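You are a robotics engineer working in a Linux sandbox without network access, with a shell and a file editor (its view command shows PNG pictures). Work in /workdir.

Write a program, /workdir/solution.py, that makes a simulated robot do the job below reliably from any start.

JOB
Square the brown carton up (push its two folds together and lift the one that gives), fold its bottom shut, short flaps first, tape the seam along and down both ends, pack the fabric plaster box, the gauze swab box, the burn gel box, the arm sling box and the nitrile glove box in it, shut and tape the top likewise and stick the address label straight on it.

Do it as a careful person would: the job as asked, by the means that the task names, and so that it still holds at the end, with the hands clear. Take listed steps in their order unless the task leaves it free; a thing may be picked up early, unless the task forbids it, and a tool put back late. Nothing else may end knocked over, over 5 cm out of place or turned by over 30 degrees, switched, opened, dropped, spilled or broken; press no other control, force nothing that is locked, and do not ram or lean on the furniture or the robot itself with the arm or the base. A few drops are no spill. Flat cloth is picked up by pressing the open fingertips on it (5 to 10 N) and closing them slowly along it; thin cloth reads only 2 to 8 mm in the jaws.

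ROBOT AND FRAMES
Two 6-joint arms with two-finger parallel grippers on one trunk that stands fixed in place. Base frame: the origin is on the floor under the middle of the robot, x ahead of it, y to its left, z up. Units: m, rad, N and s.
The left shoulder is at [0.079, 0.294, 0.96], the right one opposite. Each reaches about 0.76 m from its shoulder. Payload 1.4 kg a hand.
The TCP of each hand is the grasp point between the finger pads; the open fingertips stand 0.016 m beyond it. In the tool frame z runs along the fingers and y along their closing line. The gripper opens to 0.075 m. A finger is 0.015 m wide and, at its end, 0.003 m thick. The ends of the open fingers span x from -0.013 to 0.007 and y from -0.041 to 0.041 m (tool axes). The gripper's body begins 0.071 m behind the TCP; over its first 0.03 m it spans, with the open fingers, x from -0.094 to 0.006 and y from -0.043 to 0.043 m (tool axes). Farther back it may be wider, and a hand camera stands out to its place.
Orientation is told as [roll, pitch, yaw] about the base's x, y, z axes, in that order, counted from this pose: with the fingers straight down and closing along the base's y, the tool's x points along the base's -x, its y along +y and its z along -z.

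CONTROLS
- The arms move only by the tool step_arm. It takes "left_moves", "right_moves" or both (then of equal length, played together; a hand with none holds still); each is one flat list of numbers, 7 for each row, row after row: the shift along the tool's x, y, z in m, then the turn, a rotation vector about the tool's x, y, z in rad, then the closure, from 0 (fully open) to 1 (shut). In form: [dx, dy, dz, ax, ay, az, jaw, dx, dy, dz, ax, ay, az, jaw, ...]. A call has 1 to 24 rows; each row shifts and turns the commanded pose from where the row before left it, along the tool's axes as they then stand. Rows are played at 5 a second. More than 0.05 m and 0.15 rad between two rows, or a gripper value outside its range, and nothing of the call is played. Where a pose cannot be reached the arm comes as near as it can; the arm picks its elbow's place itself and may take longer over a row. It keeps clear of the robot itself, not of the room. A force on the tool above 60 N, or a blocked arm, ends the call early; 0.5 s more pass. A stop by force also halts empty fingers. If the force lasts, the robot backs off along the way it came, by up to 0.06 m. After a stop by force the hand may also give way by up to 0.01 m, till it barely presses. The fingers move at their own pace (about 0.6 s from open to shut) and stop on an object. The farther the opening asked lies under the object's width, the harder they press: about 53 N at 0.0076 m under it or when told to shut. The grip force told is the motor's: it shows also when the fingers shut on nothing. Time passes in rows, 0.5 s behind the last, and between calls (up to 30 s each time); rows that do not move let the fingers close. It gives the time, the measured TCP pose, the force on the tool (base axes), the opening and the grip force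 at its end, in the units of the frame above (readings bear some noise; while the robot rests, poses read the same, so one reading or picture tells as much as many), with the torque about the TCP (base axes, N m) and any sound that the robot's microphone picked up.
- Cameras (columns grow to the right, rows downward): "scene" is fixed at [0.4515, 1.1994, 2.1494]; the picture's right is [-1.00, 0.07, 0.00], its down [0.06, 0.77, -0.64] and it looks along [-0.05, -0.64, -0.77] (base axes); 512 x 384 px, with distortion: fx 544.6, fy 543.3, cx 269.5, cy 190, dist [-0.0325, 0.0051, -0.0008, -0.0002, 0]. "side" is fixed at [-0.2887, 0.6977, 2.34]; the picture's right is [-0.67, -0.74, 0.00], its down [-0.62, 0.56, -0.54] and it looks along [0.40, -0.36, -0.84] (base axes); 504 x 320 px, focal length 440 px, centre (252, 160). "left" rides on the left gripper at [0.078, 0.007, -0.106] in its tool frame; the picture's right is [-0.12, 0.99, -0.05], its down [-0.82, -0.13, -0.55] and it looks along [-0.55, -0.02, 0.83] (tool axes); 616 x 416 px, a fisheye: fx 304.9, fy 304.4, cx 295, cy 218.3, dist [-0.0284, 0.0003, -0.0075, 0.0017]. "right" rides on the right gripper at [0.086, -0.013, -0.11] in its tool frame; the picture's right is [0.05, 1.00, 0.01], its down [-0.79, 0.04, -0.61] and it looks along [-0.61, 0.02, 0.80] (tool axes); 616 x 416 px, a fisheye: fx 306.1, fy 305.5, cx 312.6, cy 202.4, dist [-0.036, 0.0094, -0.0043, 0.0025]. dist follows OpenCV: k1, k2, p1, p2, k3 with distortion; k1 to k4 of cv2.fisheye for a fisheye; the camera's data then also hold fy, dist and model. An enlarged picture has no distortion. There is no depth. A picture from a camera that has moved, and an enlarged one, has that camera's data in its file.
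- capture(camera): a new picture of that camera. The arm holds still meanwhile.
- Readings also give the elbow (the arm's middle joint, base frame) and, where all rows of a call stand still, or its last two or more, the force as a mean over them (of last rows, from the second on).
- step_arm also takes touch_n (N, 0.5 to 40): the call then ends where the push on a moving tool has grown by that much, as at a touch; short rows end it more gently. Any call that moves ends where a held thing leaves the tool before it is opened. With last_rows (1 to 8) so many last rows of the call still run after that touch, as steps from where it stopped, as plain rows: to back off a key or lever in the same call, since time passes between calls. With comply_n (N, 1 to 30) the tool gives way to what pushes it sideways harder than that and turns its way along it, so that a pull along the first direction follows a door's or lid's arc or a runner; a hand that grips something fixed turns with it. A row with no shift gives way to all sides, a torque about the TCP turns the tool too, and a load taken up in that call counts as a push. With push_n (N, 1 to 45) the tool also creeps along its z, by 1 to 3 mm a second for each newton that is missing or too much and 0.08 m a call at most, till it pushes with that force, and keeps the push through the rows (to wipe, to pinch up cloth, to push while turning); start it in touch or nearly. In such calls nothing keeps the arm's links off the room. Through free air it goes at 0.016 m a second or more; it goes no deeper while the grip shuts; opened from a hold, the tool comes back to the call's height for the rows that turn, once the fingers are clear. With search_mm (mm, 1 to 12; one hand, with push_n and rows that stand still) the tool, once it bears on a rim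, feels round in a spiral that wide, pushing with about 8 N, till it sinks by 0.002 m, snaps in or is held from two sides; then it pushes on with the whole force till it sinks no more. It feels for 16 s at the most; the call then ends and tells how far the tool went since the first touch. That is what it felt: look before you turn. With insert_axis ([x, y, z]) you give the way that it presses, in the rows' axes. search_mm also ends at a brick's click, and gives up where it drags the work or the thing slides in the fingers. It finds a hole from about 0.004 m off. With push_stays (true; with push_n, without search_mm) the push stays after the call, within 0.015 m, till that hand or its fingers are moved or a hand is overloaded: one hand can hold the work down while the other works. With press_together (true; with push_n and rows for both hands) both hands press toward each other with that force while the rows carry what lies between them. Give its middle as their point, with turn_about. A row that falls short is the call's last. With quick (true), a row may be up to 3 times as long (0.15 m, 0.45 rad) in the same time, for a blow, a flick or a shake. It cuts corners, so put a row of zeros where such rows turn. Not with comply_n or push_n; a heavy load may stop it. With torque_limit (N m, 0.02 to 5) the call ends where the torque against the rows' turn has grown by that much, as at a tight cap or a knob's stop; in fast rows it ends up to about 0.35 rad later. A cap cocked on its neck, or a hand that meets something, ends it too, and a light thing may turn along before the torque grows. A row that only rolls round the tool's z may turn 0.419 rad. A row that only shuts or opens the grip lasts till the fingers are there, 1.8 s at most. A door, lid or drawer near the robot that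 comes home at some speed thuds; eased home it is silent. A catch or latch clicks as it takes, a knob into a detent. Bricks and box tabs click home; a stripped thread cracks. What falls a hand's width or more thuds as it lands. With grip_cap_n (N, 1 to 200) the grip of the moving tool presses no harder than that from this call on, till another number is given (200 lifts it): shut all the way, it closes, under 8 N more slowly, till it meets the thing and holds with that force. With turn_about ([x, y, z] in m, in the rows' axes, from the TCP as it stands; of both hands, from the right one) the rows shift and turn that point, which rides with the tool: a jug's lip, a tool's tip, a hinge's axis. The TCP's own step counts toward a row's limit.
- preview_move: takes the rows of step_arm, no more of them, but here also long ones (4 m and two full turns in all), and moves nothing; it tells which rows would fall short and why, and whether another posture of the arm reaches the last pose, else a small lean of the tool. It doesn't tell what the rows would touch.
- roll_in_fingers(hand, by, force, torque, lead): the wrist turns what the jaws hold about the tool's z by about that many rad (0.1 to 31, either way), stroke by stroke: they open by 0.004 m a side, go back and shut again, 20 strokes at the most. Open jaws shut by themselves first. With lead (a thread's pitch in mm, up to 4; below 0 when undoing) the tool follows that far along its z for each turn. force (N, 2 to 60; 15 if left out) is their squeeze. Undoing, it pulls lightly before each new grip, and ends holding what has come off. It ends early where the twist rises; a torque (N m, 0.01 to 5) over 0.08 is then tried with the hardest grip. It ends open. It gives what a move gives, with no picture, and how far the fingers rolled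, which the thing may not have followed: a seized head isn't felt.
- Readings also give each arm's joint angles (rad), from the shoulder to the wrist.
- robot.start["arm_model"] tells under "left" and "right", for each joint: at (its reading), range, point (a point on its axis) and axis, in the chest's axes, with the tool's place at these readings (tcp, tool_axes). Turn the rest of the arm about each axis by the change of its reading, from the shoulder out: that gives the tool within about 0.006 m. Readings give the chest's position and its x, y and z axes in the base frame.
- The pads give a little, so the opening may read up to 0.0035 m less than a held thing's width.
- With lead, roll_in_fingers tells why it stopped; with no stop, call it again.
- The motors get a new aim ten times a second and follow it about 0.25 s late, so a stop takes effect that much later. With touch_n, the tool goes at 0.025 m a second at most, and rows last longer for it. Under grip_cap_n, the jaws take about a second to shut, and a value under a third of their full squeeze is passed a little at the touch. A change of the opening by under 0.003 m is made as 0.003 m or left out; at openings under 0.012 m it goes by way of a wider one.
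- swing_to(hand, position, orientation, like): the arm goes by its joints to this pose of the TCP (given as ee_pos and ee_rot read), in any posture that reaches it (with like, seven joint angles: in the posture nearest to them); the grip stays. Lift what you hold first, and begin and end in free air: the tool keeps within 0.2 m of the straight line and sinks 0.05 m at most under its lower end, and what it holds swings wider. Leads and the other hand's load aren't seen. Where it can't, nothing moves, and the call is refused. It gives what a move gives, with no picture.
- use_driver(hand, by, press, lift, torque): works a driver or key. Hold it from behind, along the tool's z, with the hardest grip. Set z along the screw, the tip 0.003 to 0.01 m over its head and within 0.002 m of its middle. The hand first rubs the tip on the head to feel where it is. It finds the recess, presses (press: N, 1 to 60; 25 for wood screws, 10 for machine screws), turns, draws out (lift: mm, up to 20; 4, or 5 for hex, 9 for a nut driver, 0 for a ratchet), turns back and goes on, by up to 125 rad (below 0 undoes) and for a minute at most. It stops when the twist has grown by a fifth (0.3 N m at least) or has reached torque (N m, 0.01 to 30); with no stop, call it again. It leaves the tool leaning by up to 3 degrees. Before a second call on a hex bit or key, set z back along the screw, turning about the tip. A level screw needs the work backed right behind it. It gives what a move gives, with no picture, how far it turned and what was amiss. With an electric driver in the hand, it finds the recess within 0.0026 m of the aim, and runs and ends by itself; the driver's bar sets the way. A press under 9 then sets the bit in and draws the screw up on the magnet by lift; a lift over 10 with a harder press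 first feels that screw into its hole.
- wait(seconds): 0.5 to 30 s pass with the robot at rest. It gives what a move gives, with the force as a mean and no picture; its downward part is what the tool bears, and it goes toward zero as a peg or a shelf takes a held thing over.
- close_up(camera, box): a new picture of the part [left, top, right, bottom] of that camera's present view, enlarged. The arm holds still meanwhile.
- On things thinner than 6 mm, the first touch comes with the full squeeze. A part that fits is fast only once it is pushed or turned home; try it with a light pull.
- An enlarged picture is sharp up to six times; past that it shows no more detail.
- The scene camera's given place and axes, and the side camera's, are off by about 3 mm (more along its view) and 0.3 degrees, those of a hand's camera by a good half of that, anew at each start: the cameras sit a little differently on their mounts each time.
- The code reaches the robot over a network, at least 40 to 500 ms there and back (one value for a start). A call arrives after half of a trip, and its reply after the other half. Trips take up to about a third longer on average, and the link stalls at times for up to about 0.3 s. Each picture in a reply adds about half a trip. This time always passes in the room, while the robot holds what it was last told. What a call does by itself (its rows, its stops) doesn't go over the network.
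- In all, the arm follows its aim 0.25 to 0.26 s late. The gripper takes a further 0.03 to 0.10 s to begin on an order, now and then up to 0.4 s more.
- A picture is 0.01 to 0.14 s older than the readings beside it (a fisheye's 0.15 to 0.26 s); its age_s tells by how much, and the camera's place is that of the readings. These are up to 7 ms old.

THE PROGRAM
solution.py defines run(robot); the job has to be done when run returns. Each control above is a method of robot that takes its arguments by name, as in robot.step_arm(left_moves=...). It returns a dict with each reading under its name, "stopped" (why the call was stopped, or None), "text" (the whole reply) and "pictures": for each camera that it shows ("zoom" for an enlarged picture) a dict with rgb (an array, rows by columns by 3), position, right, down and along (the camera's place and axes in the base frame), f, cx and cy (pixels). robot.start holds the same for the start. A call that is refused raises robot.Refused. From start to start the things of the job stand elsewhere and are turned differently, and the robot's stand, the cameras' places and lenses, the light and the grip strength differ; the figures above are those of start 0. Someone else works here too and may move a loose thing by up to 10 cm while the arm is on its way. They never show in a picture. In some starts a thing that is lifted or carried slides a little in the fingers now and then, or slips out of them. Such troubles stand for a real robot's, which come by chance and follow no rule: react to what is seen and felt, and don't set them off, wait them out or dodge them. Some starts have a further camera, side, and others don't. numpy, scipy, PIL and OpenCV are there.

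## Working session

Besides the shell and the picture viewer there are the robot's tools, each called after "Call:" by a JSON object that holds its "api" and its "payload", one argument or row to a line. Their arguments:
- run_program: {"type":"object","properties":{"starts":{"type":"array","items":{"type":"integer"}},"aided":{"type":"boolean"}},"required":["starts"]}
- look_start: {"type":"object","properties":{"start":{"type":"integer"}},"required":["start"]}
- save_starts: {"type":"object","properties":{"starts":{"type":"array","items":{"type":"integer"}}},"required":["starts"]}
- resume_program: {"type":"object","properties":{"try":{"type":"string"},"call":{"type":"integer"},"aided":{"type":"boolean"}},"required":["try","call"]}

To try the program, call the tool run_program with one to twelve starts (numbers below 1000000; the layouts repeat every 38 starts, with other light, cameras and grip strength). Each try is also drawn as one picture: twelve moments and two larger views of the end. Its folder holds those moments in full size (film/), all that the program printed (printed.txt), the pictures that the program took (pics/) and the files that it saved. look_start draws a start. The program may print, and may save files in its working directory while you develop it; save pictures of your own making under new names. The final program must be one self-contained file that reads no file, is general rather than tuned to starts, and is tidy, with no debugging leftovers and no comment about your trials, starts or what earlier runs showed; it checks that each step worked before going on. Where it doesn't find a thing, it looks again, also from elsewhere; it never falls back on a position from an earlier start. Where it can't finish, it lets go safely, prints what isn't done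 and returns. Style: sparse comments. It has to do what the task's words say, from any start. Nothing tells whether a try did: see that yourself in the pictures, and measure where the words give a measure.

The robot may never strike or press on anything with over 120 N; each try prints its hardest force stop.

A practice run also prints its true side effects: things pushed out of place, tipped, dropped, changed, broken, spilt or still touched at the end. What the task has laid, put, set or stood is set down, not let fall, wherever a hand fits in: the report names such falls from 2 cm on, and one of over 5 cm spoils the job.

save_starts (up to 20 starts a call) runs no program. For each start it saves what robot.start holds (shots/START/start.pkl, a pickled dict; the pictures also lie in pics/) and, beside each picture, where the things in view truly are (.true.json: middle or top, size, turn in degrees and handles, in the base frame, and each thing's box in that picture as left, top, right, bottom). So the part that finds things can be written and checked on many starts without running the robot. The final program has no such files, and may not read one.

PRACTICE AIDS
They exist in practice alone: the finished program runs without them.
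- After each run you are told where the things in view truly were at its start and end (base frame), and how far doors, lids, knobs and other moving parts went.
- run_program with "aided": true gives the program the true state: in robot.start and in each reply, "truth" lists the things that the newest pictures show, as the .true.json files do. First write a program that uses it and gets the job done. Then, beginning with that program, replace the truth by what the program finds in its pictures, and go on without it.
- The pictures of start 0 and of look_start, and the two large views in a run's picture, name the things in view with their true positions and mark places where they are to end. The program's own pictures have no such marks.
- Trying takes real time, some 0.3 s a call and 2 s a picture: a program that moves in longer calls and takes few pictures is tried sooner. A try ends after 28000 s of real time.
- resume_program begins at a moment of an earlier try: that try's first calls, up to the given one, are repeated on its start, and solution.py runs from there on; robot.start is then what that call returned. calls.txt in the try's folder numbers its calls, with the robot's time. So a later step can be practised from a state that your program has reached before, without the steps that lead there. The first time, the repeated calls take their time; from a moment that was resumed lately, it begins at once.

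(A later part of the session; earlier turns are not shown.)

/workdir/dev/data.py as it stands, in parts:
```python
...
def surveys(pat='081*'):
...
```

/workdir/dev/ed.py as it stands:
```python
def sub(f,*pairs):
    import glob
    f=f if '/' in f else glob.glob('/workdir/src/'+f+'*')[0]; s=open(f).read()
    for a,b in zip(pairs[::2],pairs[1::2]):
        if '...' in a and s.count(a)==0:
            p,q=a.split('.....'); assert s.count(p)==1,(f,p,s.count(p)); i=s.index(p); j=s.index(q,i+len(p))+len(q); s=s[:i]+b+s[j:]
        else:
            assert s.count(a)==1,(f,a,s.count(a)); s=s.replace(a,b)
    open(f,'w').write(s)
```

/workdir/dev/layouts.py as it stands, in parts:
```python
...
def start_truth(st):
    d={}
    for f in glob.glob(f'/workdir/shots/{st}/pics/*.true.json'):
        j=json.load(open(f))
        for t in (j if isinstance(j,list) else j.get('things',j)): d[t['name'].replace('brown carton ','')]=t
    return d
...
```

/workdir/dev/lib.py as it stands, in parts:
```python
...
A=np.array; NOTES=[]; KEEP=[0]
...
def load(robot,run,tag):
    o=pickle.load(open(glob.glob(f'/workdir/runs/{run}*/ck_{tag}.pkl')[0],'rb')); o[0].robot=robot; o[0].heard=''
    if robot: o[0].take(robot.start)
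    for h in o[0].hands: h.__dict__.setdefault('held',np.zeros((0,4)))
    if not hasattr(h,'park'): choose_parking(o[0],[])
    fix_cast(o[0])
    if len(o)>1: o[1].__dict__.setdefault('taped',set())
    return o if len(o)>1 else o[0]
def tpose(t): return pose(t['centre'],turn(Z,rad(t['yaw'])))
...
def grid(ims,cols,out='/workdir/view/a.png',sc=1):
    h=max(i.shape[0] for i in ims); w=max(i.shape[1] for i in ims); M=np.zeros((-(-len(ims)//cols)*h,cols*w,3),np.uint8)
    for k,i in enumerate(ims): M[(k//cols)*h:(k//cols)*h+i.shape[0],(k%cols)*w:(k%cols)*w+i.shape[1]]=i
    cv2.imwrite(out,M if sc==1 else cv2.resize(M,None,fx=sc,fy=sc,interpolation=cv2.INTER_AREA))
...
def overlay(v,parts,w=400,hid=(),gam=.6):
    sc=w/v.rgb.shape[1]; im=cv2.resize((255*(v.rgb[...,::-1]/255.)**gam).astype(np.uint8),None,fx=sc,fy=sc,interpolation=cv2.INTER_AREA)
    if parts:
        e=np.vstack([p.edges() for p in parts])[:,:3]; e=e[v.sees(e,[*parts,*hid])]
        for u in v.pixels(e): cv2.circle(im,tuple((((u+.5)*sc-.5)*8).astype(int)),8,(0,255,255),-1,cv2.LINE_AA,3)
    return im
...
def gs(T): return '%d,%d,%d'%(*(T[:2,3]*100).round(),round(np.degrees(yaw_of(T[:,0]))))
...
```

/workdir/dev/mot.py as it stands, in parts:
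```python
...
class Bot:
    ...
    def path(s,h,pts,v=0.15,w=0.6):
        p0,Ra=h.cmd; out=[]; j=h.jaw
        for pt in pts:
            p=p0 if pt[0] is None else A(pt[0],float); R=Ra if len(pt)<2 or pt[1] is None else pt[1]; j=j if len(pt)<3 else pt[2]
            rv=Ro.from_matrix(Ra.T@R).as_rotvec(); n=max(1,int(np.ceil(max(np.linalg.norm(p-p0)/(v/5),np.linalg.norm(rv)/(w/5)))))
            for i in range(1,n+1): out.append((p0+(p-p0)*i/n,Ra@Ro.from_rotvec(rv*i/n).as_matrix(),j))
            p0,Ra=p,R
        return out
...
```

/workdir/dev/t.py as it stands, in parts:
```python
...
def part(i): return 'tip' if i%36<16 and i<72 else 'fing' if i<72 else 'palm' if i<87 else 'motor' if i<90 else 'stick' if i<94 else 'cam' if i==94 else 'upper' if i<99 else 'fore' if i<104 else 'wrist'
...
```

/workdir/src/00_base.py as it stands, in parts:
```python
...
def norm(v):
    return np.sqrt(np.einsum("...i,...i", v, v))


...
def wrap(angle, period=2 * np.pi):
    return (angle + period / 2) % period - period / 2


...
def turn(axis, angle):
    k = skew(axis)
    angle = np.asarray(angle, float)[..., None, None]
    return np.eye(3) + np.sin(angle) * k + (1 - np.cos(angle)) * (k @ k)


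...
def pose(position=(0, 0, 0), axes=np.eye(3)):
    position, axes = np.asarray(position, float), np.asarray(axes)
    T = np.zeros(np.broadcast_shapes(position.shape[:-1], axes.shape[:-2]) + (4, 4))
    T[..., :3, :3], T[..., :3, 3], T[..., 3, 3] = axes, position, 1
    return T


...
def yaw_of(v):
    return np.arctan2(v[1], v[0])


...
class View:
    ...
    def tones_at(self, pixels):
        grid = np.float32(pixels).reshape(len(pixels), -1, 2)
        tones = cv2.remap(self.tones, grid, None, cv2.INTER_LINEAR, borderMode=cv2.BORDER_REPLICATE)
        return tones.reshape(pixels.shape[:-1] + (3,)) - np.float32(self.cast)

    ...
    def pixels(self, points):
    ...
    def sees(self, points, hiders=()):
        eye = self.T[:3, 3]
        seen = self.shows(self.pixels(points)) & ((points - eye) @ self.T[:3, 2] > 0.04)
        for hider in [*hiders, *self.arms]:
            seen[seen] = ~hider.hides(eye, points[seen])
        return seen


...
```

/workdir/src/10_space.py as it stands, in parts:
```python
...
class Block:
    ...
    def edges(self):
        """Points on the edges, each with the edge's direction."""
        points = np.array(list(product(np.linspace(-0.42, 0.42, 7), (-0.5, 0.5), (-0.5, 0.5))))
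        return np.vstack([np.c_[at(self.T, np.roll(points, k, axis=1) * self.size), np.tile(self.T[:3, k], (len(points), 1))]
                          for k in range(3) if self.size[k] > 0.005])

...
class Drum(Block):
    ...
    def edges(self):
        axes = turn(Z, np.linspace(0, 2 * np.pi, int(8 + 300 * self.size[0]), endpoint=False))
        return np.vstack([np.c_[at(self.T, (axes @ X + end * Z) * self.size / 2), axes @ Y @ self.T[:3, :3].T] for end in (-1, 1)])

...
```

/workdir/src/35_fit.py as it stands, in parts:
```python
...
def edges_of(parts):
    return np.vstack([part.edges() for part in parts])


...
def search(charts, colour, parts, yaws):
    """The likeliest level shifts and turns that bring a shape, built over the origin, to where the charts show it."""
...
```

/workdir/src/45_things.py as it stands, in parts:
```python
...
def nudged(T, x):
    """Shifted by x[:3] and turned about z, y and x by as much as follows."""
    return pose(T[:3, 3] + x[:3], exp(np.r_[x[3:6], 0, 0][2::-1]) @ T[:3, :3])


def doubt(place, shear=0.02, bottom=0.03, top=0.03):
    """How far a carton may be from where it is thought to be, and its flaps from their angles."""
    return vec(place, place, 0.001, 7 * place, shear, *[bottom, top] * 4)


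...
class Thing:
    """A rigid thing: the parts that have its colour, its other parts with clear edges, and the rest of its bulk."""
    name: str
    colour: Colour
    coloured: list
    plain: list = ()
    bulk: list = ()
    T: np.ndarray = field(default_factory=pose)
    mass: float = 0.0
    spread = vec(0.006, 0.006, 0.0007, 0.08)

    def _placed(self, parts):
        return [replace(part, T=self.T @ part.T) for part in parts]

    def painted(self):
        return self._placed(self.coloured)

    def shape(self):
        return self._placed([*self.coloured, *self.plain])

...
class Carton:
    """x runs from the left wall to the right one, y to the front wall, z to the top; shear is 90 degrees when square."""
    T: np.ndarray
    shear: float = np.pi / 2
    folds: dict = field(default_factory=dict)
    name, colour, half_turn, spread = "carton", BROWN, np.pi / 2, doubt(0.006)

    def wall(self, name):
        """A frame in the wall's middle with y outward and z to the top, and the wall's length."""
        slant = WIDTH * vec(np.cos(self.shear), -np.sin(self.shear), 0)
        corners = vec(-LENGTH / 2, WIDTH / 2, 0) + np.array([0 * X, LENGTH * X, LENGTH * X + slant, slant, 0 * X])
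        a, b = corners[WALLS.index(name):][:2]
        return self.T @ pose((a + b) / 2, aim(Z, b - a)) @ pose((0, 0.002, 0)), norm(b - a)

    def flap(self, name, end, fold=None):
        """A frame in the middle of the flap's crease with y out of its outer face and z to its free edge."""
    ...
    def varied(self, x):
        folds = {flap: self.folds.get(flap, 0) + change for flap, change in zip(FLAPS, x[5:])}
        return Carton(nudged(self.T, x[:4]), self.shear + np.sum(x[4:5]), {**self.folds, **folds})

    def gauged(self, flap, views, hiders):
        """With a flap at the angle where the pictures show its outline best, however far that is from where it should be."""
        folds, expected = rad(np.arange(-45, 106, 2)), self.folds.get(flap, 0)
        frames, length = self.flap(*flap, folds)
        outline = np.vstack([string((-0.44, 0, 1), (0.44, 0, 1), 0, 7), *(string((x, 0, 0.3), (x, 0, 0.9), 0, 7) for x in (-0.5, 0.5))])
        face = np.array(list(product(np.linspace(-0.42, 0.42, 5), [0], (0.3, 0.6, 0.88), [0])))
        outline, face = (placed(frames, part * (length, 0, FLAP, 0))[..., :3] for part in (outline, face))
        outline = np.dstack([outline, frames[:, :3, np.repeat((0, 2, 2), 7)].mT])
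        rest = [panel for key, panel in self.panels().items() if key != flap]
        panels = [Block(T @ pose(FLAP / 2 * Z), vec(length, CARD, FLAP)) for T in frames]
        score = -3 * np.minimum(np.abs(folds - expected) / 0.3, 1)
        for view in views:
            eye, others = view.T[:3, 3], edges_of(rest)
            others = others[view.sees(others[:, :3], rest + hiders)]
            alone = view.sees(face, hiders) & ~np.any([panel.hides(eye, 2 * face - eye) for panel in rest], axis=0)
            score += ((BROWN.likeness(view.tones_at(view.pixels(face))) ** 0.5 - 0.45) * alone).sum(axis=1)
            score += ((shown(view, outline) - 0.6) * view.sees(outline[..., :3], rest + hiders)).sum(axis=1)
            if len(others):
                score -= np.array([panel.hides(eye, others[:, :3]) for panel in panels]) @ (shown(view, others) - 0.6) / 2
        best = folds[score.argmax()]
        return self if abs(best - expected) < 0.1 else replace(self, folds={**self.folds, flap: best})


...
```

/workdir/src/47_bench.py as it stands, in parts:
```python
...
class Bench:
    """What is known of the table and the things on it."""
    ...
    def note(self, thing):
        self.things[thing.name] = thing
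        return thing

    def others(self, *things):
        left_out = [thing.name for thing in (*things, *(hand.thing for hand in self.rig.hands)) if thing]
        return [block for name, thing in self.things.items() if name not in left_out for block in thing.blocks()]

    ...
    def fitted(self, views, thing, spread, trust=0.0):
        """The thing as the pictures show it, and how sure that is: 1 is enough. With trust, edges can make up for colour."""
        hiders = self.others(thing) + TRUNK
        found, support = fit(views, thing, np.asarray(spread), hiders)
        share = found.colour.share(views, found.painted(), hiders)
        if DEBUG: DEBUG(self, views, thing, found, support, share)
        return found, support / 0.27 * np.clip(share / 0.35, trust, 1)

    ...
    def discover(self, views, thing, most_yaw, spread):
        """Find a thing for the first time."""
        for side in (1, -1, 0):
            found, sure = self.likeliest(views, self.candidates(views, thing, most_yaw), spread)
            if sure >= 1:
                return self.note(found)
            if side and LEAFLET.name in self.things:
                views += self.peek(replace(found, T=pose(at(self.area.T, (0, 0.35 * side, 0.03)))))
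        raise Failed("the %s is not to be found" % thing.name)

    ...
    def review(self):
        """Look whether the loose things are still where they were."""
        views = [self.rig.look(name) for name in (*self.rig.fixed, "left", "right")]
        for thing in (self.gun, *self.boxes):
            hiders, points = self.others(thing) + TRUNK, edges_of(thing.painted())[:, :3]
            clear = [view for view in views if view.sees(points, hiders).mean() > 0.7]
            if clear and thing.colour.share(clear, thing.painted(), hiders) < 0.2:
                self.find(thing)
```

```bash
cd /workdir && cat dev/lib.py dev/t_dry.py dev/data.py dev/t_see.py dev/who
```

```text
import glob, os, pickle, time, sys, json
for _f in sorted(glob.glob('/workdir/src/[0-9]*.py')): exec(compile(open(_f).read(),_f,'exec'))
np.set_printoptions(precision=3,suppress=True,linewidth=200)
A=np.array; NOTES=[]; KEEP=[0]
import warnings; warnings.filterwarnings('ignore','Optimal rotation')
def say(*a):
    with open('log.txt','a') as f: print(*a,file=f)
def callers(f=None):
    f=f or sys._getframe(1); out=[]
    while f:
        if '/src/' in f.f_code.co_filename and '20_' not in f.f_code.co_filename and '90_' not in f.f_code.co_filename: out.append('%s:%d'%(f.f_code.co_name,f.f_lineno))
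        f=f.f_back
    return '<'.join(out[:3])
def where(e):
    import traceback; return '<'.join('%s:%d'%(t.name,t.lineno) for t in traceback.extract_tb(e.__traceback__)[::-1] if '/src/' in t.filename and t.name not in('feasible','move','go','<lambda>'))
_Rig=Rig
class Rig(_Rig):
    def __init__(s,robot):
        s.n=0; s.T={}; s.fresh=[]; s.t=0; s.take(robot.start); super().__init__(robot)
    def take(s,r):
        s.t=r.get('t',s.t)
        if r.get('truth'):
            s.fresh=s.fresh*KEEP[0]+[t['name'] for t in r['truth']]
            s.T.update({t['name'].replace('brown carton ',''):t for t in r['truth']})
        for k in r:
            if 'heard' in k and r[k]!='rip': say(s.n,'SOUND',r[k])
    def look(s,name,points=None): return super().look(name,points) if s.robot else s.camera(name)
    def call(s,name,**k):
        if s.robot is None:
            s.n+=1
            for h in s.hands:
                if name=='swing_to' and k['hand']==h.name: h.order=pose(k['position']+h.shift,Rotation.from_euler('xyz',k['orientation']).as_matrix()@DOWN)
                if h.name+'_moves' in k: h.gap=max((1-k[h.name+'_moves'][-1])*OPEN_WIDTH,h.thing.size[1] if isinstance(h.thing,(Box,Gun)) else 0)
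            s.heard='rip snap'; return {'stopped':None,'text':''}
        try: r=super().call(name,**k)
        except s.robot.Refused as e: say(s.n,'refused',name,e); raise
        s.n+=1; s.take(r)
        s.line=[s.n,name,callers(),r.get('heard') or '']+[l for l in r.get('text','').split('\n') if name=='step_arm' and not l.startswith(('left_','right_','t:','chest','heard','truth')) and 'joints allow' not in l and not l.startswith('stops so')]
        if s.line[4:]: say(s.n,'TEXT',callers(),*[l.replace('out of reach, approached as far as the arm can','OOR')[:170] for l in s.line[4:]])
        if name!='step_arm': s.who()
        if 't' in r: s.last={a:b for a,b in r.items() if a not in('pictures','truth')}
        if r['stopped']: say(s.n,'stopped',r['stopped'],callers())
        if TR and name=='step_arm' and s.n>=TR['after']:
            n=s.n; txt=TR['fn']() if TR['fn'] else ''
            for cam in TR['cams']:
                c=s.camera(cam); p=TR['p']() if callable(TR['p']) else TR['p']
                v=s.look(cam,A(p)+TR['r']*A([[1,.7,0],[-1,-.7,0],[1,-.7,0],[-1,.7,0]])@c.T[:3,:3].T) if cam in s.fixed else s.look(cam)
                im=cv2.resize((255*(v.rgb[...,::-1]/255.)**.7).astype(np.uint8),(TR['w'],TR['w']*3//4),interpolation=cv2.INTER_AREA); cv2.putText(im,str(n),(2,12),0,.45,(0,255,255),1); TR['ims'].append(im)
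            if txt: print(n,txt)
            globals()['MOST_ROWS']=TR['rows']
            if len(TR['ims'])>=TR['most']: untrace(); raise Failed('trace done')
        return r
    def move(s,ways,*a_,**k):
        for h,w in ways.items():
            q,m=h.joints(A([a.T if isinstance(a,Aim) else a for a in w]))
            if m.min()<-0.005: NOTES.append('limit %s %s J%d %.2f'%(h.name[0],callers(),np.minimum(q-LOW,HIGH-q)[m.argmin()].argmin()+1,m.min()))
        try: super().move(ways,*a_,**k); s.ideal()
        finally: s.robot and s.who(*ways)
    def who(s,*hs):
        with open('who.txt','a') as f: print(*s.line,*['%s%s g%.1f F%s e%s'%(h.name[0],mm(h.T[:3,3]),h.gap*1000,h.felt(h.goal.point).round(1),mm(h.miss)) for h in hs],file=f)
    def grip(s,h,gap,force=200):
        g=super().grip(h,gap,force); f=sys._getframe(1)
        return g if s.robot else CARD if f.f_code.co_name=='pinch_card' else f.f_locals['thing'].size[1] if f.f_code.co_name=='take' else g
    def swing(s,h,T): r=super().swing(h,T); s.ideal(); return r
    def ideal(s):
        for h in s.hands*(s.robot is None):
            q=h.joints(h.goal.T)[0]; h.q=h.joints(h.order)[0]-h.heading*h.stiction+(h.weight(q)-h.torques(q,h.goal.point,h.goal.push))/STIFFNESS; h.told=h.tool(h.q)
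    def snap(s,p,r=0.2,cam='scene',tag=None):
        c=s.camera(cam); v=s.look(cam,A(p)+r*A([[1,.7,0],[-1,-.7,0],[1,-.7,0],[-1,.7,0]])@c.T[:3,:3].T)
        if v and s.robot: cv2.imwrite(f's_{s.n:03d}_{tag or cam}.png',v.rgb[...,::-1])
        return v
    def ang(s):
        return ' '.join(''.join(w[0] for w in n.split()[:2])+'=%d'%t['now'] for n,t in sorted(s.T.items()) if 'now' in t and t['name'] in s.fresh)
    def save(s,tag,*more):
        if s.robot is None: return
        rb=s.robot; s.robot=None; pickle.dump((s,*more),open(f'ck_{tag}.pkl','wb')); s.robot=rb
def load(robot,run,tag):
    o=pickle.load(open(glob.glob(f'/workdir/runs/{run}*/ck_{tag}.pkl')[0],'rb')); o[0].robot=robot; o[0].heard=''
    if robot: o[0].take(robot.start)
    for h in o[0].hands: h.__dict__.setdefault('held',np.zeros((0,4)))
    if not hasattr(h,'park'): choose_parking(o[0],[])
    fix_cast(o[0])
    if len(o)>1: o[1].__dict__.setdefault('taped',set())
    return o if len(o)>1 else o[0]
def tpose(t): return pose(t['centre'],turn(Z,rad(t['yaw'])))
def wire(im,v,T,size,col=(0,255,255),sc=1):
    c=A(list(product((-.5,.5),repeat=3)))
    for i in range(8):
        for j in range(i):
            if np.abs(c[i]-c[j]).sum()==1:
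                uv=v.pixels(at(T,np.linspace(c[i],c[j],6)*size)); cv2.polylines(im,[(((uv+.5)*sc-.5)*8).astype(np.int32)],False,col,1,cv2.LINE_AA,3)
def grid(ims,cols,out='/workdir/view/a.png',sc=1):
    h=max(i.shape[0] for i in ims); w=max(i.shape[1] for i in ims); M=np.zeros((-(-len(ims)//cols)*h,cols*w,3),np.uint8)
    for k,i in enumerate(ims): M[(k//cols)*h:(k//cols)*h+i.shape[0],(k%cols)*w:(k%cols)*w+i.shape[1]]=i
    cv2.imwrite(out,M if sc==1 else cv2.resize(M,None,fx=sc,fy=sc,interpolation=cv2.INTER_AREA))
def ortho(v,T,x0,x1,y0,y1,res=0.0005,step=0.02):
    xs=np.arange(x0,x1,res); ys=np.arange(y1,y0,-res); P=np.stack([*np.meshgrid(xs,ys),np.zeros((len(ys),len(xs)))],-1)
    uv=v.pixels(at(T,P)).astype(np.float32); im=cv2.remap(v.rgb[...,::-1],uv[...,0],uv[...,1],cv2.INTER_LINEAR)
    im=(255*(im/255.)**0.6).astype(np.uint8)
    if step:
        for x in np.arange(np.ceil(x0/step),x1/step)*step:
            cv2.putText(im,'%d'%round(x*1000),(int((x-x0)/res)-10,10),0,0.35,(0,255,255),1)
            for y in np.arange(np.ceil(y0/step),y1/step)*step: cv2.circle(im,(round((x-x0)/res),round((y1-y)/res)),1,(0,255,255),-1)
        for y in np.arange(np.ceil(y0/step),y1/step)*step: cv2.putText(im,'%d'%round(y*1000),(0,int((y1-y)/res)+4),0,0.35,(0,255,255),1)
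    return im
BOXN=['fabric plaster box','gauze swab box','burn gel box','arm sling box','nitrile glove box']
def true_carton(b,look=True):
    P={}
    if look and b.robot is None: return b.lastc
    if look:
        p=getattr(b,'lastc',None); p=A(b.T['brown carton']['centre']) if p is None else p.T[:3,3]
        for cam in b.fixed:
            b.fresh=[]; b.look(cam,p+0.25*A([[1,.7,0],[-1,-.7,0],[1,-.7,0],[-1,.7,0]])@b.fixed[cam].T[:3,:3].T); P.update({n:t for n,t in b.T.items() if t['name'] in b.fresh})
        for cam in (*b.fixed,'left','right'):
            if sum(n.endswith('flap') for n in P)<3: b.fresh=[]; b.look(cam); P.update({n:t for n,t in b.T.items() if t['name'] in b.fresh})
        if sum(n.endswith('flap') for n in P)<2: print('  no truth'); return b.lastc
    else: P={n:t for n,t in b.T.items() if t['name'] in b.fresh}
    sh=[t['now'] if n[0]!='b' else 180-t['now'] for n,t in P.items() if n.endswith('wall')]
    c=Carton(np.eye(4),rad(sh[0]) if sh else np.pi/2); a=[];w=[]
    for n,t in b.T.items():
        if n.endswith('flap'): c.folds[n.split()[0],TOP if 'top' in n else BOTTOM]=rad(t['now'])
    for n,t in P.items():
        if n=='brown carton': a.append(c.wall('front')[0][:3,3]); w.append(t['centre'])
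        elif n.endswith('wall'): a.append(c.wall(n.split()[0])[0][:3,3]); w.append(t['centre'])
        elif n.endswith('flap'):
            F=c.flap(n.split()[0],TOP if 'top' in n else BOTTOM)[0]; a+=[F[:3,3],at(F,(0,0,FLAP/2))]; w+=[t['pivot'],t['centre']]
    a,w=A(a),A(w); Rm,e=Rotation.align_vectors(w-w.mean(0),a-a.mean(0)); Rm=Rm.as_matrix()
    c.T=pose(w.mean(0)-Rm@a.mean(0),Rm)
    if e/np.sqrt(len(a))>0.002: say('  true_carton resid %.3f'%(e/np.sqrt(len(a))))
    b.lastc=c
    return c
def folds(c): return 'sh=%d '%np.degrees(c.shear)+' '.join('%s%s=%d'%(n[0],'bt'[e>0],np.degrees(a)) for (n,e),a in sorted(c.folds.items(),key=lambda k:k[0][::-1]) if abs(a)>0.04)
def draw_balls(v,balls,gam=0.55):
    im=(255*(v.rgb[...,::-1]/255.)**gam).astype(np.uint8); m=np.zeros(im.shape[:2],np.uint8)
    for p in balls:
        d=(p[:3]-v.T[:3,3])@v.T[:3,2]
        if d>0.03: cv2.circle(m,tuple((v.pixels(p[:3])*8).astype(int)),int(8*v.f[0]*p[3]/d),1,-1,8,3)
    cv2.drawContours(im,cv2.findContours(m,cv2.RETR_EXTERNAL,1)[0],-1,(0,255,255),1); return im
TR={}
def trace(p,r=0.3,cams=('scene',),fn=None,rows=24,w=320,after=0,most=99):
    TR.update(p=p,r=r,cams=cams,fn=fn,w=w,after=after,rows=rows,most=most); TR.setdefault('ims',[]); globals()['MOST_ROWS']=24 if after else rows
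def untrace(cols=5):
    if TR.get('ims'): grid(TR['ims'],cols); grid(TR['ims'],cols,'trace.png')
    TR.clear(); globals()['MOST_ROWS']=24
def mm(v): return (np.asarray(v)*1000).round().astype(int)
def cstate(b):
    c=true_carton(b); return '%s c%s x%s z%s L%s R%s'%(folds(c),mm(c.T[:3,3]),c.T[:3,0].round(2),c.T[:3,2].round(2),b.left.felt().round(1),b.right.felt().round(1))
def here(): return int(os.getcwd().split('start')[-1])
def why(h,way,obs,gap=None):
    out=[]
    for k,T in enumerate(way):
        o=obs[k] if isinstance(obs[0],list) else obs
        q,m=h.joints(T); B=h.balls(q,gap); d=[(x.distance(B[:,:3])-B[:,3]) for x in o]; i=int(np.argmin([x.min() for x in d]))
        out.append('z%s J%d:%.2f o%d/b%d:%d'%(T[:3,2].round(1),np.minimum(q-LOW,HIGH-q).argmin()+1,m,i,d[i].argmin(),d[i].min()*1000))
    print(h.name,' | '.join(out))
def look_from(b,h,eye,p,obs):
    cams=pose(eye,aim(p-eye,Z)@turn(Z,np.arange(24)*np.pi/12)); T=cams@inv(h.mount)
    cost=unease(h,T,obs+TRUNK+[b.other(h).obstacle()],None)
    if cost.min()<100: travel(b,h,T[cost.argmin()],obs); return True
    print('  cannot look from',eye)
def small(v,w=400): return cv2.resize((255*(v.rgb[...,::-1]/255.)**.6).astype(np.uint8),(w,int(w*.72)),interpolation=cv2.INTER_AREA)
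def overlay(v,parts,w=400,hid=(),gam=.6):
    sc=w/v.rgb.shape[1]; im=cv2.resize((255*(v.rgb[...,::-1]/255.)**gam).astype(np.uint8),None,fx=sc,fy=sc,interpolation=cv2.INTER_AREA)
    if parts:
        e=np.vstack([p.edges() for p in parts])[:,:3]; e=e[v.sees(e,[*parts,*hid])]
        for u in v.pixels(e): cv2.circle(im,tuple((((u+.5)*sc-.5)*8).astype(int)),8,(0,255,255),-1,cv2.LINE_AA,3)
    return im
def fix_cast(b,views=()):
    for n in (*b.fixed,'left','right'):
        c=b.fixed.get(n) or getattr(b,n).lens
        if not hasattr(c,'cast'):
            c.cast=np.zeros(3); c.arms=[]; T=c.T; c.T=c.told
            g=np.vstack([h.balls(h.joints(h.lens.told@inv(h.mount))[0],.075) for h in b.hands]); g=g[g[:,3]>.009,:3]
            c.cast=np.median(c.tones_at(c.pixels(g[c.sees(g)])),0)*(0,1,1); c.T=T
        for v in views:
            if v.name==n: v.cast=c.cast
DEBUG=None
class Fake: pass
class IdealBench(Bench):
    def __init__(s,st,jitter=None):
        d=pickle.load(open('/workdir/dev/benches.pkl','rb'))[st]; r=Fake(); r.start=pickle.load(open(f'/workdir/shots/{st}/start.pkl','rb')); s.rig=Rig(r); s.rig.robot=None
        J=np.eye(4) if jitter is None else jitter
        s.things={}; s.zones=[]; s.packed={}; s.taped=set(); s.table=d['table']; s.set_table(replace(TABLE,T=J@d['top']))
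        for t in [Carton(np.eye(4),rad(2)),LEAFLET,FEEDER,GUN,*BOXES]:
            T,size=d['things'][t.name]; t=replace(t,T=J@T)
            s.note(replace(t,coloured=[Block(pose(),size)]) if isinstance(t,Box) else t)
        for h in s.rig.hands: s.rig.swing(h,h.park)
    def peek(s,t): return []
    def glance(s,t,*a,spread=None): return t
    def seek(s,t,*a,spread=None): return s.note(t)
    def review(s): pass
    def gauge(s,fl): return [s.carton.folds.get(f,0) for f in fl]
def gs(T): return '%d,%d,%d'%(*(T[:2,3]*100).round(),round(np.degrees(yaw_of(T[:,0]))))
_choose=choose_ground; TRIED=[]
def choose_ground(bench,balls,room,liking,check,what):
    TRIED.clear()
    def chk(g):
        try: return check(g)
        except NoRoom as e: TRIED.append((gs(g),where(e).split('<')[0])); raise
    return _choose(bench,balls,room,liking,chk,what)
def tried():
    d={}
    for g,w in TRIED: d.setdefault(w,[]).append(g)
    return ' '.join('%s x%d [%s]'%(w,len(v),' '.join(v[:3])) for w,v in d.items())
def plan_view(w,title='',zones=True,extra=()):
    im=np.full((250,420,3),255,np.uint8); f=lambda P:np.c_[190-P[:,1]*270,255-P[:,0]*270].astype(np.int32)
    def blk(b,col):
        if isinstance(b,Cluster): [cv2.circle(im,tuple(map(int,f(p[None])[0])),int(p[3]*270),col,1) for p in b.balls[::3]]
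        else: cv2.polylines(im,[cv2.convexHull(f(b.edges()[:,:3] if isinstance(b,Drum) else b.corners))],True,col,1)
    for u,z in w.zones*zones: blk(z,(200,230,200))
    for b in (w.top,TRUNK[0]): blk(b,(0,0,0))
    for t in w.things.values():
        for b in t.blocks(): blk(b,(255,0,0) if isinstance(t,Box) else (0,0,255) if isinstance(t,Gun) else (60,110,160))
        if isinstance(t,Box): cv2.putText(im,t.name[0],tuple(map(int,f(t.T[None,:3,3])[0]+(-4,4))),0,.4,(0,0,0))
    for b in extra: blk(b,(255,0,255))
    for h in w.rig.hands: cv2.circle(im,tuple(map(int,f(h.base[None])[0])),5,(0,0,0),-1); cv2.circle(im,tuple(map(int,f(h.base[None])[0])),int(.6*270),(200,200,200),1)
    cv2.putText(im,str(title),(2,14),0,.5,(0,0,0)); return im
from lib import *
def g(T): return '%d,%d,%d'%(*(T[:2,3]*100).round(),round(np.degrees(yaw_of(T[:,0]))))
def dry(st,upto=99,J=None):
    w=IdealBench(st,J); b=w.rig; t0=time.time(); NOTES.clear(); out=''; words='layout'; lay_=None
    try:
        bring_within_reach(b,w); lay_=Layout(b,w); out=' '.join(g(T) for T in (lay_.folding[-1],lay_.taping[-1],lay_.folding[1],lay_.taping[1],lay_.rest))+' sh%s'%mm((inv(w.carton.T)@lay_.squaring.T)[[0,2],3])
        for k,(words,step) in enumerate(steps_of(b,w,lay_)[:upto]):
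            pickle.dump((b,w,lay_,k),open(f'/tmp/dry_{st}.pkl','wb')); step()
        res='OK'; out=out[out.index('sh'):].replace('sh[0 0]','')
    except Failed as e: res='FAIL %s: %s @%s'%(words,str(e).replace('there is no room to ','NR '),where(e))+(' '+tried())*('choose_ground' in where(e))
    print(st,out,res,b.n,'%ds'%(time.time()-t0),*sorted(set(n.split('<')[0]+n[-9:] for n in NOTES))[:3],flush=True)
if __name__=='__main__':
    from multiprocessing import Pool
    with Pool(2) as p: p.starmap(dry,[(st,int(sys.argv[2]) if len(sys.argv)>2 else 99) for st in eval(sys.argv[1])],1)
from lib import *
from layouts import start_truth
def surveys(pat='081*'):
    for d in sorted(glob.glob(f'/workdir/runs/{pat}/views.pkl')):
        d=os.path.dirname(d); st=int(d.split('start')[1]); b=load(None,os.path.basename(d)+'/..'*0,'cal') if 0 else pickle.load(open(d+'/ck_cal.pkl','rb'))[0]
        views,P=pickle.load(open(d+'/views.pkl','rb'))[:2]
        for h in b.hands: h.__dict__.setdefault('held',np.zeros((0,4)))
        if not hasattr(b.left,'park'):
            for h in b.hands: h.park=h.goal.T
        for v in views:
            if not hasattr(v,'arms'): v.arms=[h.obstacle(v.T@inv(h.mount) if v.name==h.name else h.park) for h in b.hands]
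        fix_cast(b,views); b.T={**start_truth(st%38),**b.T}
        yield st,b,views,P
def all_surveys():
    for pat in ('031_start[0-4]','033_start30','081*'): yield from surveys(pat)
import sys; sys.path.insert(0,'/workdir/dev')
from data import *
import lib
LOG=[]
lib.DEBUG=lambda w,views,thing,found,support,share: LOG.append((found,support,share))
Bench.peek=lambda s,t:print('PEEK',t.name) or []
ims=[]
for st,b,views,P in (all_surveys() if len(sys.argv)<2 else surveys(sys.argv[1])):
    t0=time.time(); LOG.clear()
    try: w=Bench(b,views,P)
    except Failed as e: print(st,e,[(round(s,2),round(c,2)) for f,s,c in LOG[-3:]]); continue
    out=[]
    for n,t in w.things.items():
        mine=[(s,c) for f,s,c in LOG if f is t][0]; rest=[s*min(c/.35,1) for f,s,c in LOG if f.name==n and norm((f.T-t.T)[:3,3])>.006]+[0]
        tr=b.T.get({'tape gun':'red tape gun','label feeder':'address label'}.get(n,n)); e=''
        if tr: e='%dmm%d'%(1000*norm(t.T[:3,3]-tr['centre']+(.0065,0,0)),abs(np.degrees(wrap(yaw_of(t.T[:,0])-rad(tr['yaw']),np.pi/2))))
        out.append('%s %d/%d(%d) %s'%(n[:3],mine[0]*100,mine[1]*100,100*max(rest),e))
    print(st,*out,round(time.time()-t0),sep='|')
#!/bin/sh
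awk -v a=$2 -v b=$3 '$1>=a && $1<=b' /workdir/runs/$1/who.txt | grep -v "close_up\|capture" | sed 's/step_arm //;s/<[^ ]*//;s/out of reach, approached as far as the arm can/OOR/;s/\[ */[/g;s/  */ /g' | cut -c1-${4:-170}
```

```bash
cd /workdir && cat > dev/t1.py <<'EOF'
from ed import sub
sub('35', '''@dataclass(frozen=True).....return np.concatenate([[0], *seen]).mean()
''', '''def tones_on(views, parts, hiders):
    points = np.vstack([0.8 * part.edges()[:, :3] + 0.2 * part.T[:3, 3] for part in parts])
    return np.vstack([np.zeros(3), *(view.tones_at(view.pixels(points))[view.sees(points, hiders)] for view in views)])


@dataclass(frozen=True)
class Colour:
    """The range of a colour's tints from pale to deep, the least brightness that counts fully, and the tints it was seen in."""
    pale: tuple
    deep: tuple
    within: float = 0.07
    bright: float = 3.7
    seen: tuple = ()

    def distance(self, tones):
        distances = []
        for pale, deep in np.float32([(self.pale, self.deep), *((0.8 * tint, 1.4 * tint) for tint in self.seen)]):
            tint, span = tones[..., 1:] - pale, deep - pale
            distances.append(norm(tint - np.clip(tint @ span / (span @ span + 1e-9), 0, 1)[..., None] * span))
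        return np.min(distances, axis=0) / self.within

    def likeness(self, tones):
        return np.exp(-0.5 * self.distance(tones) ** 2) * np.clip(1 + 2 * (tones[..., 0] - self.bright), 0, 1)

    def share(self, views, parts, hiders):
        """How much of a shape shows this colour."""
        return self.likeness(tones_on(views, parts, hiders)).mean()

    def learnt(self, views, parts, hiders):
        """With the tint that each camera gives to a shape of this colour."""
        seen = []
        for name in sorted({view.name for view in views}):
            tones = tones_on([view for view in views if view.name == name], parts, hiders)
            usual = np.median(tones[np.argsort(self.distance(tones))[:1 + int(0.4 * len(tones))]], axis=0)
            if len(tones) > 30 and self.distance(usual) < 3:
                seen.append(usual[1:])
        return replace(self, seen=tuple(seen))
''')
sub('45', "    spread = vec(0.006, 0.006, 0.0007, 0.08)\n", "    spread, enough = vec(0.006, 0.006, 0.0007, 0.08), 0.27\n",
 '''    folds: dict = field(default_factory=dict)
    name, colour, half_turn, spread = "carton", BROWN, np.pi / 2, doubt(0.006)
''', '''    folds: dict = field(default_factory=dict)
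    colour: Colour = BROWN
    name, half_turn, spread, enough = "carton", np.pi / 2, doubt(0.006), 0.33
''', "return Carton(nudged(self.T, x[:4]), self.shear + np.sum(x[4:5]), {**self.folds, **folds})",
"return replace(self, T=nudged(self.T, x[:4]), shear=self.shear + np.sum(x[4:5]), folds={**self.folds, **folds})",
"((BROWN.likeness(", "((self.colour.likeness(")
sub('47', "support / 0.27 *", "support / thing.enough *",
"                return self.note(found)\n            if side", "                return self.note(replace(found, colour=found.colour.learnt(views, found.painted(), self.others(found) + TRUNK)))\n            if side")
EOF
dev/py t1.py; ls runs | tail -14; sed -i 's/if f is t\]/if f.T is t.T]/' dev/t_see.py; time dev/py t_see.py '09[56]*'
```

```text
090_start71
091_start38
092_start38
093_start38
094_start38
095_start38
096_start109
096_start39
096_start40
096_start45
096_start76
096_start81
096_start95
096_start98
109|car 40/88(18) |lea 64/69(41) |lab 54/94(29) 2mm0|tap 54/51(18) 3mm0|nit 60/63(24) 3mm0|arm 60/67(0) 2mm0|bur 59/52(30) 2mm0|fab 61/47(0) 2mm0|gau 60/63(0) 4mm0|29
39|car 43/93(19) |lea 71/71(40) |lab 51/88(33) 1mm0|tap 55/36(19) 2mm0|nit 61/77(29) 2mm0|arm 48/69(27) 2mm0|bur 63/76(41) 2mm0|fab 57/62(24) 2mm0|gau 66/64(33) 1mm0|28
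40|car 45/67(17) |lea 72/60(43) |lab 55/78(35) 4mm0|tap 57/69(41) 3mm0|nit 64/75(0) 2mm0|arm 65/68(21) 4mm0|bur 56/55(32) 3mm0|fab 60/60(0) 2mm0|gau 65/58(32) 3mm0|27
45|car 39/76(16) |lea 64/68(43) |lab 46/85(29) 1mm0|tap 49/55(20) 3mm0|nit 57/61(39) 3mm0|arm 47/68(22) 5mm1|bur 56/42(19) 2mm0|fab 54/40(0) 2mm0|gau 56/61(24) 2mm1|28
76|car 43/77(19) |lea 74/71(47) |lab 47/86(30) 2mm0|tap 54/63(27) 4mm0|nit 61/52(29) 3mm0|arm 55/54(25) 4mm0|bur 51/19(11) 4mm0|fab 56/17(0) 3mm0|gau 65/50(14) 3mm0|30
81|car 45/87(17) |lea 74/69(43) |lab 48/91(33) 3mm0|tap 56/42(25) 1mm0|nit 57/63(25) 1mm0|arm 52/68(21) 1mm0|bur 53/57(39) 3mm1|fab 54/65(32) 1mm0|gau 59/62(31) 1mm0|27
95|car 43/68(17) |lea 73/60(43) |lab 51/74(0) 2mm0|tap 47/32(43) 51mm4|nit 63/62(39) 4mm0|arm 54/46(0) 3mm0|bur 54/60(32) 1mm1|fab 54/49(0) 2mm0|gau 63/60(37) 2mm0|29
98|car 37/72(17) |lea 57/57(35) |lab 45/83(0) 1mm0|tap 47/36(9) 5mm0|nit 62/77(36) 4mm0|arm 49/49(29) 8mm0|bur 58/64(32) 4mm0|fab 57/58(42) 5mm0|gau 41/42(16) 6mm2|29
real	3m48.416s
user	3m45.630s
sys	0m2.691s
```

```bash
cd /workdir && cat > dev/t2.py <<'EOF'
import sys; sys.path.insert(0,'/workdir/dev')
from data import *
import lib
LOG=[]
lib.DEBUG=lambda w,views,thing,found,support,share: LOG.append((found,support,share))
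for st,b,views,P in surveys('096_start95'):
    w=Bench(b,views,P)
    print(b.T['red tape gun']['centre'],b.T['red tape gun']['yaw'],start_truth(st%38)['red tape gun']['centre'])
    for f,s,c in LOG:
        if f.name==GUN.name: print(gs(f.T),round(s,2),round(c,2))
    for t in w.things.values(): print(t.name,A(t.colour.seen).round(2).tolist())
    ims=[]
    for v in views:
        if v.sees(w.gun.T[None,:3,3]).all():
            im=overlay(v,w.gun.shape(),v.rgb.shape[1]); u=v.pixels(w.gun.T[:3,3]).astype(int); ims.append(im[max(u[1]-90,0):u[1]+90,max(u[0]-110,0):u[0]+110])
    grid(ims,5)
EOF
dev/py t2.py; grep -m8 "tape gu" runs/096_start95/log.txt | cut -c1-150
```

```text
[0.34, -0.373, 0.77] 1.0 [0.339, -0.373, 0.77]
34,-37,0 0.6 0.26
38,-40,86 0.48 0.33
40,-38,138 0.43 0.11
carton [[0.19, -0.27], [0.24, -0.32], [0.19, -0.25], [0.2, -0.34]]
leaflet [[0.04, -0.04], [0.05, -0.08], [0.03, -0.04], [0.02, -0.05]]
label feeder [[0.02, -0.04], [0.04, -0.06], [-0.0, -0.06], [0.06, -0.01]]
tape gun [[0.81, -0.09], [0.86, 0.03], [0.76, -0.05], [0.84, -0.03]]
nitrile glove box [[0.25, 0.51], [0.23, 0.5]]
arm sling box [[-0.76, 0.05], [-0.88, 0.01], [-0.8, 0.06]]
burn gel box [[0.63, -0.06], [0.89, -0.08], [0.75, -0.05], [0.73, -0.12]]
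fabric plaster box [[0.39, -0.55], [0.5, -0.7], [0.41, -0.65]]
gauze swab box [[0.01, -0.02], [0.01, -0.05], [-0.01, -0.09], [0.03, -0.01]]
== 1 lay the tape gun ready call 86 t=115 real 301 cpu 63
92 MISS tape gu confirm:172<take:41 scsi 47/9 d 0,0,0/2 ERR [ 39 -25   3]/-3 tilt0
98 SEE tape gu seek:162<find:168 scsi 55/9 d 0,0,0/0 ERR [-5  0  2]/0 tilt0
98 TROUBLE the tape gun is no longer where it was confirm:174<take:41<fetch:116<ready_gun:115<persist:35
114 SEE tape gu confirm:172<take:41 scsi 56/11 d 0,1,0/0 ERR [-5  1  2]/0 tilt0
125 SEE tape gu see_held:181<lay:57 scsi 65/7 d 8,9,-2/-1 ERR [-5 -1  0]/-1 tilt1
137 MISS tape gu confirm:172<take:41 scsi 52/5 d -1,1,0/0 ERR [-6  1  2]/0 tilt0
143 MISS tape gu seek:162<find:168 scsi 41/16 d -1,1,0/-1 ERR [31  1  2]/-31 tilt0
```

```bash
cd /workdir && cat dev/t_stat.py && cat > dev/t1.py <<'EOF'
from ed import sub
sub('35', '''def tones_on(views, parts, hiders):.....for view in views)])
''', '''def tones_on(views, thing, hiders):
    """The tones just inside the visible edges of a thing's coloured parts."""
    parts, hiders = thing.painted(), [*thing.shape(), *hiders]
    edges, inner = edges_of(parts)[:, :3], np.vstack([0.8 * part.edges()[:, :3] + 0.2 * part.T[:3, 3] for part in parts])
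    return np.vstack([np.zeros(3), *(view.tones_at(view.pixels(inner))[view.sees(edges, hiders)] for view in views)])
''', '''    def share(self, views, parts, hiders):
        """How much of a shape shows this colour."""
        return self.likeness(tones_on(views, parts, hiders)).mean()

    def learnt(self, views, parts, hiders):
        """With the tint that each camera gives to a shape of this colour."""''', '''    def share(self, views, thing, hiders):
        """How much of a thing shows this colour."""
        return self.likeness(tones_on(views, thing, hiders)).mean()

    def learnt(self, views, thing, hiders):
        """With the tint that each camera gives to a thing of this colour."""''', "== name], parts, hiders)", "== name], thing, hiders)")
sub('47', "found.colour.share(views, found.painted(), hiders)", "found.colour.share(views, found, hiders)",
 "found.colour.learnt(views, found.painted(),", "found.colour.learnt(views, found,", "thing.colour.share(clear, thing.painted(), hiders)", "thing.colour.share(clear, thing, hiders)")
EOF
dev/py t1.py; cat > dev/t_stat2.py <<'EOF'
from data import *
import lib
LOG=[]
lib.DEBUG=lambda w,views,thing,found,support,share: LOG.append((found,support,share))
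TN={'tape gun':'red tape gun','label feeder':'address label'}
def one(run):
    st,b,views,P=next(surveys(run)); LOG.clear(); w=Bench(b,views,P); out=[]
    for f,s,c in LOG:
        t=b.T.get(TN.get(f.name,f.name))
        if t: out.append(('D'+f.name[:3],norm(f.T[:3,3]-t['centre'])<.014 and abs(wrap(yaw_of(f.T[:,0])-rad(t['yaw']),FLAT))<.12,s,c,run))
    for l in open(f'/workdir/runs/{run}/log.txt'):
        m=re.match(r'(\d+) (SEE|MISS).*ERR \[?\s*(-?\d+)[ ,]+(-?\d+)[ ,]+(-?\d+)\]?/(-?\d+)',l)
        if m and os.path.exists(p:=f'/workdir/runs/{run}/fit/{m[1]}.pkl'):
            vs,g,sp,oth,f=pickle.load(open(p,'rb')); f=replace(f,colour=w.things[f.name].colour)
            sup=int(re.search(r' (\d+)/\d+ d',l)[1])/100
            out.append((f.name[:3],norm(vec(*m.groups()[2:5]))<13 and abs(int(m[6]))<7,sup,f.colour.share(vs,f,oth+TRUNK),run+':'+m[1]))
    return out
if __name__=='__main__':
    from multiprocessing import Pool
    R=sum(Pool(2).map(one,[os.path.basename(d) for d in glob.glob(f'/workdir/runs/{sys.argv[1]}*')],1),[])
    for n in sorted({r[0] for r in R}):
        ok=sorted((r for r in R if r[0]==n and r[1]),key=lambda r:r[2]*min(r[3],.5)**.5); bad=sorted((r for r in R if r[0]==n and not r[1]),key=lambda r:-r[2]*min(r[3],.5)**.5)
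        print(n,len(ok),'med %d/%d'%tuple(100*np.median([r[2:4] for r in ok],0)),'worst',*['%d/%d'%(100*r[2],100*r[3]) for r in ok[:5]],'| wrong',*['%d/%d'%(100*r[2],100*r[3]) for r in bad[:6]])
EOF
time dev/py t_stat2.py 096
```

```text
import re,glob,sys,numpy as np
D={}
for f in sum((glob.glob(f'/workdir/runs/{r}*/log.txt') for r in sys.argv[1:]),[]):
    for l in open(f):
        m=re.match(r'\d+ (SEE|MISS) (.{4}).* (\d+)/(\d+) d .*ERR \[?\s*(-?\d+)[, ]+(-?\d+)[, ]+(-?\d+)\]?/(-?\d+)',l)
        if m:
            e=np.abs([int(x) for x in m.groups()[4:]]); k=m[2] if m[2] in('cart','tape','addr','labe') else 'box'
            D.setdefault((k,bool(e[:3].max()<=13 and e[3]<=8)),[]).append((int(m[3]),int(m[4])))
for k,v in sorted(D.items()): v=np.array(v); print(k,len(v),'support',np.percentile(v[:,0],[0,3,10,50,90,97,100]).astype(int),'share',np.percentile(v[:,1],[0,3,10,50,90,100]).astype(int))
"""
Traceback (most recent call last):
  File "/workdir/dev/t_stat2.py", line 7, in one
    st,b,views,P=next(surveys(run)); LOG.clear(); w=Bench(b,views,P); out=[]
  File "/workdir/src/47_bench.py", line 33, in __init__
    self.discover(views, box, np.pi / 2, (0.005, 0.005, 0.002, 0.1, 0, 0, 0.03))
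  File "/workdir/src/47_bench.py", line 108, in discover
    raise Failed("the %s is not to be found" % thing.name)
lib.Failed: the burn gel box is not to be found
"""
The above exception was the direct cause of the following exception:
Traceback (most recent call last):
  File "/workdir/dev/t_stat2.py", line 20, in <module>
    R=sum(Pool(2).map(one,[os.path.basename(d) for d in glob.glob(f'/workdir/runs/{sys.argv[1]}*')],1),[])
lib.Failed: the burn gel box is not to be found
real	2m0.062s
user	3m49.573s
sys	0m2.929s
```

```bash
cd /workdir && cat > dev/t2.py <<'EOF'
from data import *
R={}
for pat in ('081*','087*','096*'):
  for st,b,views,P in surveys(pat):
    for t in [*BOXES,GUN]:
        tr=b.T[{'tape gun':'red tape gun'}.get(t.name,t.name)]; T=tpose(tr)
        if t is GUN: T=T@pose((-.0065,0,0))
        elif tr['size'][0]<tr['size'][1]: T=T@pose(axes=turn(Z,FLAT))
        t=replace(t,T=T); tones=tones_on(views,t,TRUNK)
        u=np.median(tones[np.argsort(t.colour.distance(tones))[:1+int(.4*len(tones))]],0)
        R.setdefault(t.name[:3],[]).append((st,np.degrees(np.arctan2(u[2],u[1]))%360,norm(u[1:]),t.colour.likeness(tones).mean(),u[0]))
for n,r in R.items():
    r=A(r); print(n,len(r),'hue',np.percentile(r[:,1],[0,10,50,90,100]).round(),'sat',np.percentile(r[:,2],[0,50,100]).round(2),'worst',*['%d:h%d s%.2f %d b%.1f'%(x[0],x[1],x[2],100*x[3],x[4]) for x in r[np.argsort(r[:,3])[:4]]])
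EOF
dev/py t2.py
```

```text
nit 22 hue [64. 64. 66. 69. 72.] sat [0.49 0.55 0.62] worst 109:h71 s0.54 32 b4.9 27:h69 s0.51 33 b4.9 71:h66 s0.57 41 b4.8 45:h69 s0.54 41 b4.8
arm 22 hue [174. 177. 180. 181. 181.] sat [0.61 0.74 0.89] worst 98:h177 s0.79 31 b4.4 57:h174 s0.70 31 b4.6 60:h176 s0.69 35 b4.6 34:h175 s0.73 44 b4.8
bur 22 hue [  7. 351. 354. 358. 360.] sat [0.54 0.72 0.87] worst 76:h6 s0.65 16 b4.7 27:h359 s0.54 37 b4.7 45:h358 s0.81 38 b4.5 45:h358 s0.82 40 b4.5
fab 22 hue [304. 304. 307. 310. 316.] sat [0.51 0.65 0.77] worst 76:h316 s0.61 15 b4.8 27:h312 s0.51 29 b5.0 45:h308 s0.76 33 b4.8 45:h308 s0.77 34 b4.8
gau 22 hue [183. 216. 261. 288. 295.] sat [0.01 0.03 0.05] worst 98:h215 s0.03 26 b5.2 27:h214 s0.02 30 b5.4 60:h239 s0.02 33 b5.2 76:h228 s0.02 36 b5.0
tap 22 hue [  0.  35. 353. 357. 360.] sat [0.71 0.84 0.98] worst 98:h345 s0.92 25 b4.3 95:h0 s0.80 30 b4.7 71:h359 s0.98 34 b4.5 39:h0 s0.80 41 b4.6
```

```bash
cd /workdir && cat > dev/t1.py <<'EOF'
from ed import sub
sub('45', "RED = Colour((0.45, -0.07), (1.15, -0.15), 0.12)", "RED = Colour((0.48, -0.03), (1.15, -0.09), 0.14)",
"Colour((0.27, -0.36), (0.6, -0.9))", "Colour((0.3, -0.37), (0.66, -0.85), 0.09)", "Colour((0.13, 0.28), (0.32, 0.7))", "Colour((0.13, 0.3), (0.3, 0.72), 0.08)",
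"Colour((-0.45, 0), (-1.1, 0))", "Colour((-0.45, 0.01), (-1.1, 0.02), 0.1)")
sub('47', "np.clip(share / 0.35, trust, 1)", "np.clip(np.sqrt(share / 0.5), trust, 1)")
EOF
dev/py t1.py;  time dev/py t_stat2.py 096
```

```text
Darm 9 med 52/73 worst 29/52 47/79 48/80 49/64 52/77 | wrong 29/54 27/58 26/41 25/41 21/58 22/46
Dbur 13 med 53/68 worst 44/39 39/76 42/75 51/35 46/69 | wrong 41/56 40/56 45/36 42/37 36/45 34/46
Dfab 10 med 55/60 worst 42/58 42/73 56/40 54/58 54/73 | wrong 32/50 24/35 59/2 57/1 57/0 51/0
Dgau 11 med 59/58 worst 22/29 41/46 56/58 58/67 59/60 | wrong 37/40 32/85 31/86 30/73 33/41 32/37
Dlab 16 med 50/84 worst 44/83 45/83 45/83 46/85 47/86 | wrong 33/50 33/57 35/41 30/48 29/57 28/61
Dnit 12 med 60/65 worst 29/49 29/65 57/65 57/67 58/60 | wrong 39/43 36/55 40/37 33/46 36/36 28/59
Dtap 9 med 54/66 worst 47/34 48/66 49/66 54/68 54/57 | wrong 47/45 41/40 45/32 44/30 42/30 44/26
arm 10 med 73/71 worst 37/75 63/42 63/74 70/65 73/80 | wrong
bur 8 med 73/72 worst 64/60 70/57 71/59 73/85 74/88 | wrong
car 85 med 48/70 worst 36/68 36/67 37/66 39/69 39/73 | wrong 30/56 28/53 25/50 25/72 25/71 25/72
fab 6 med 74/81 worst 64/82 74/56 74/82 75/83 77/79 | wrong
gau 10 med 61/11 worst 59/1 51/8 66/5 56/10 66/8 | wrong
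nit 4 med 59/59 worst 56/52 56/90 61/66 77/51 | wrong
tap 54 med 56/83 worst 39/59 40/61 40/65 41/66 46/51 | wrong 51/60 47/53 45/63 44/62 44/62 44/69
real	2m1.988s
user	3m52.775s
sys	0m2.794s
```

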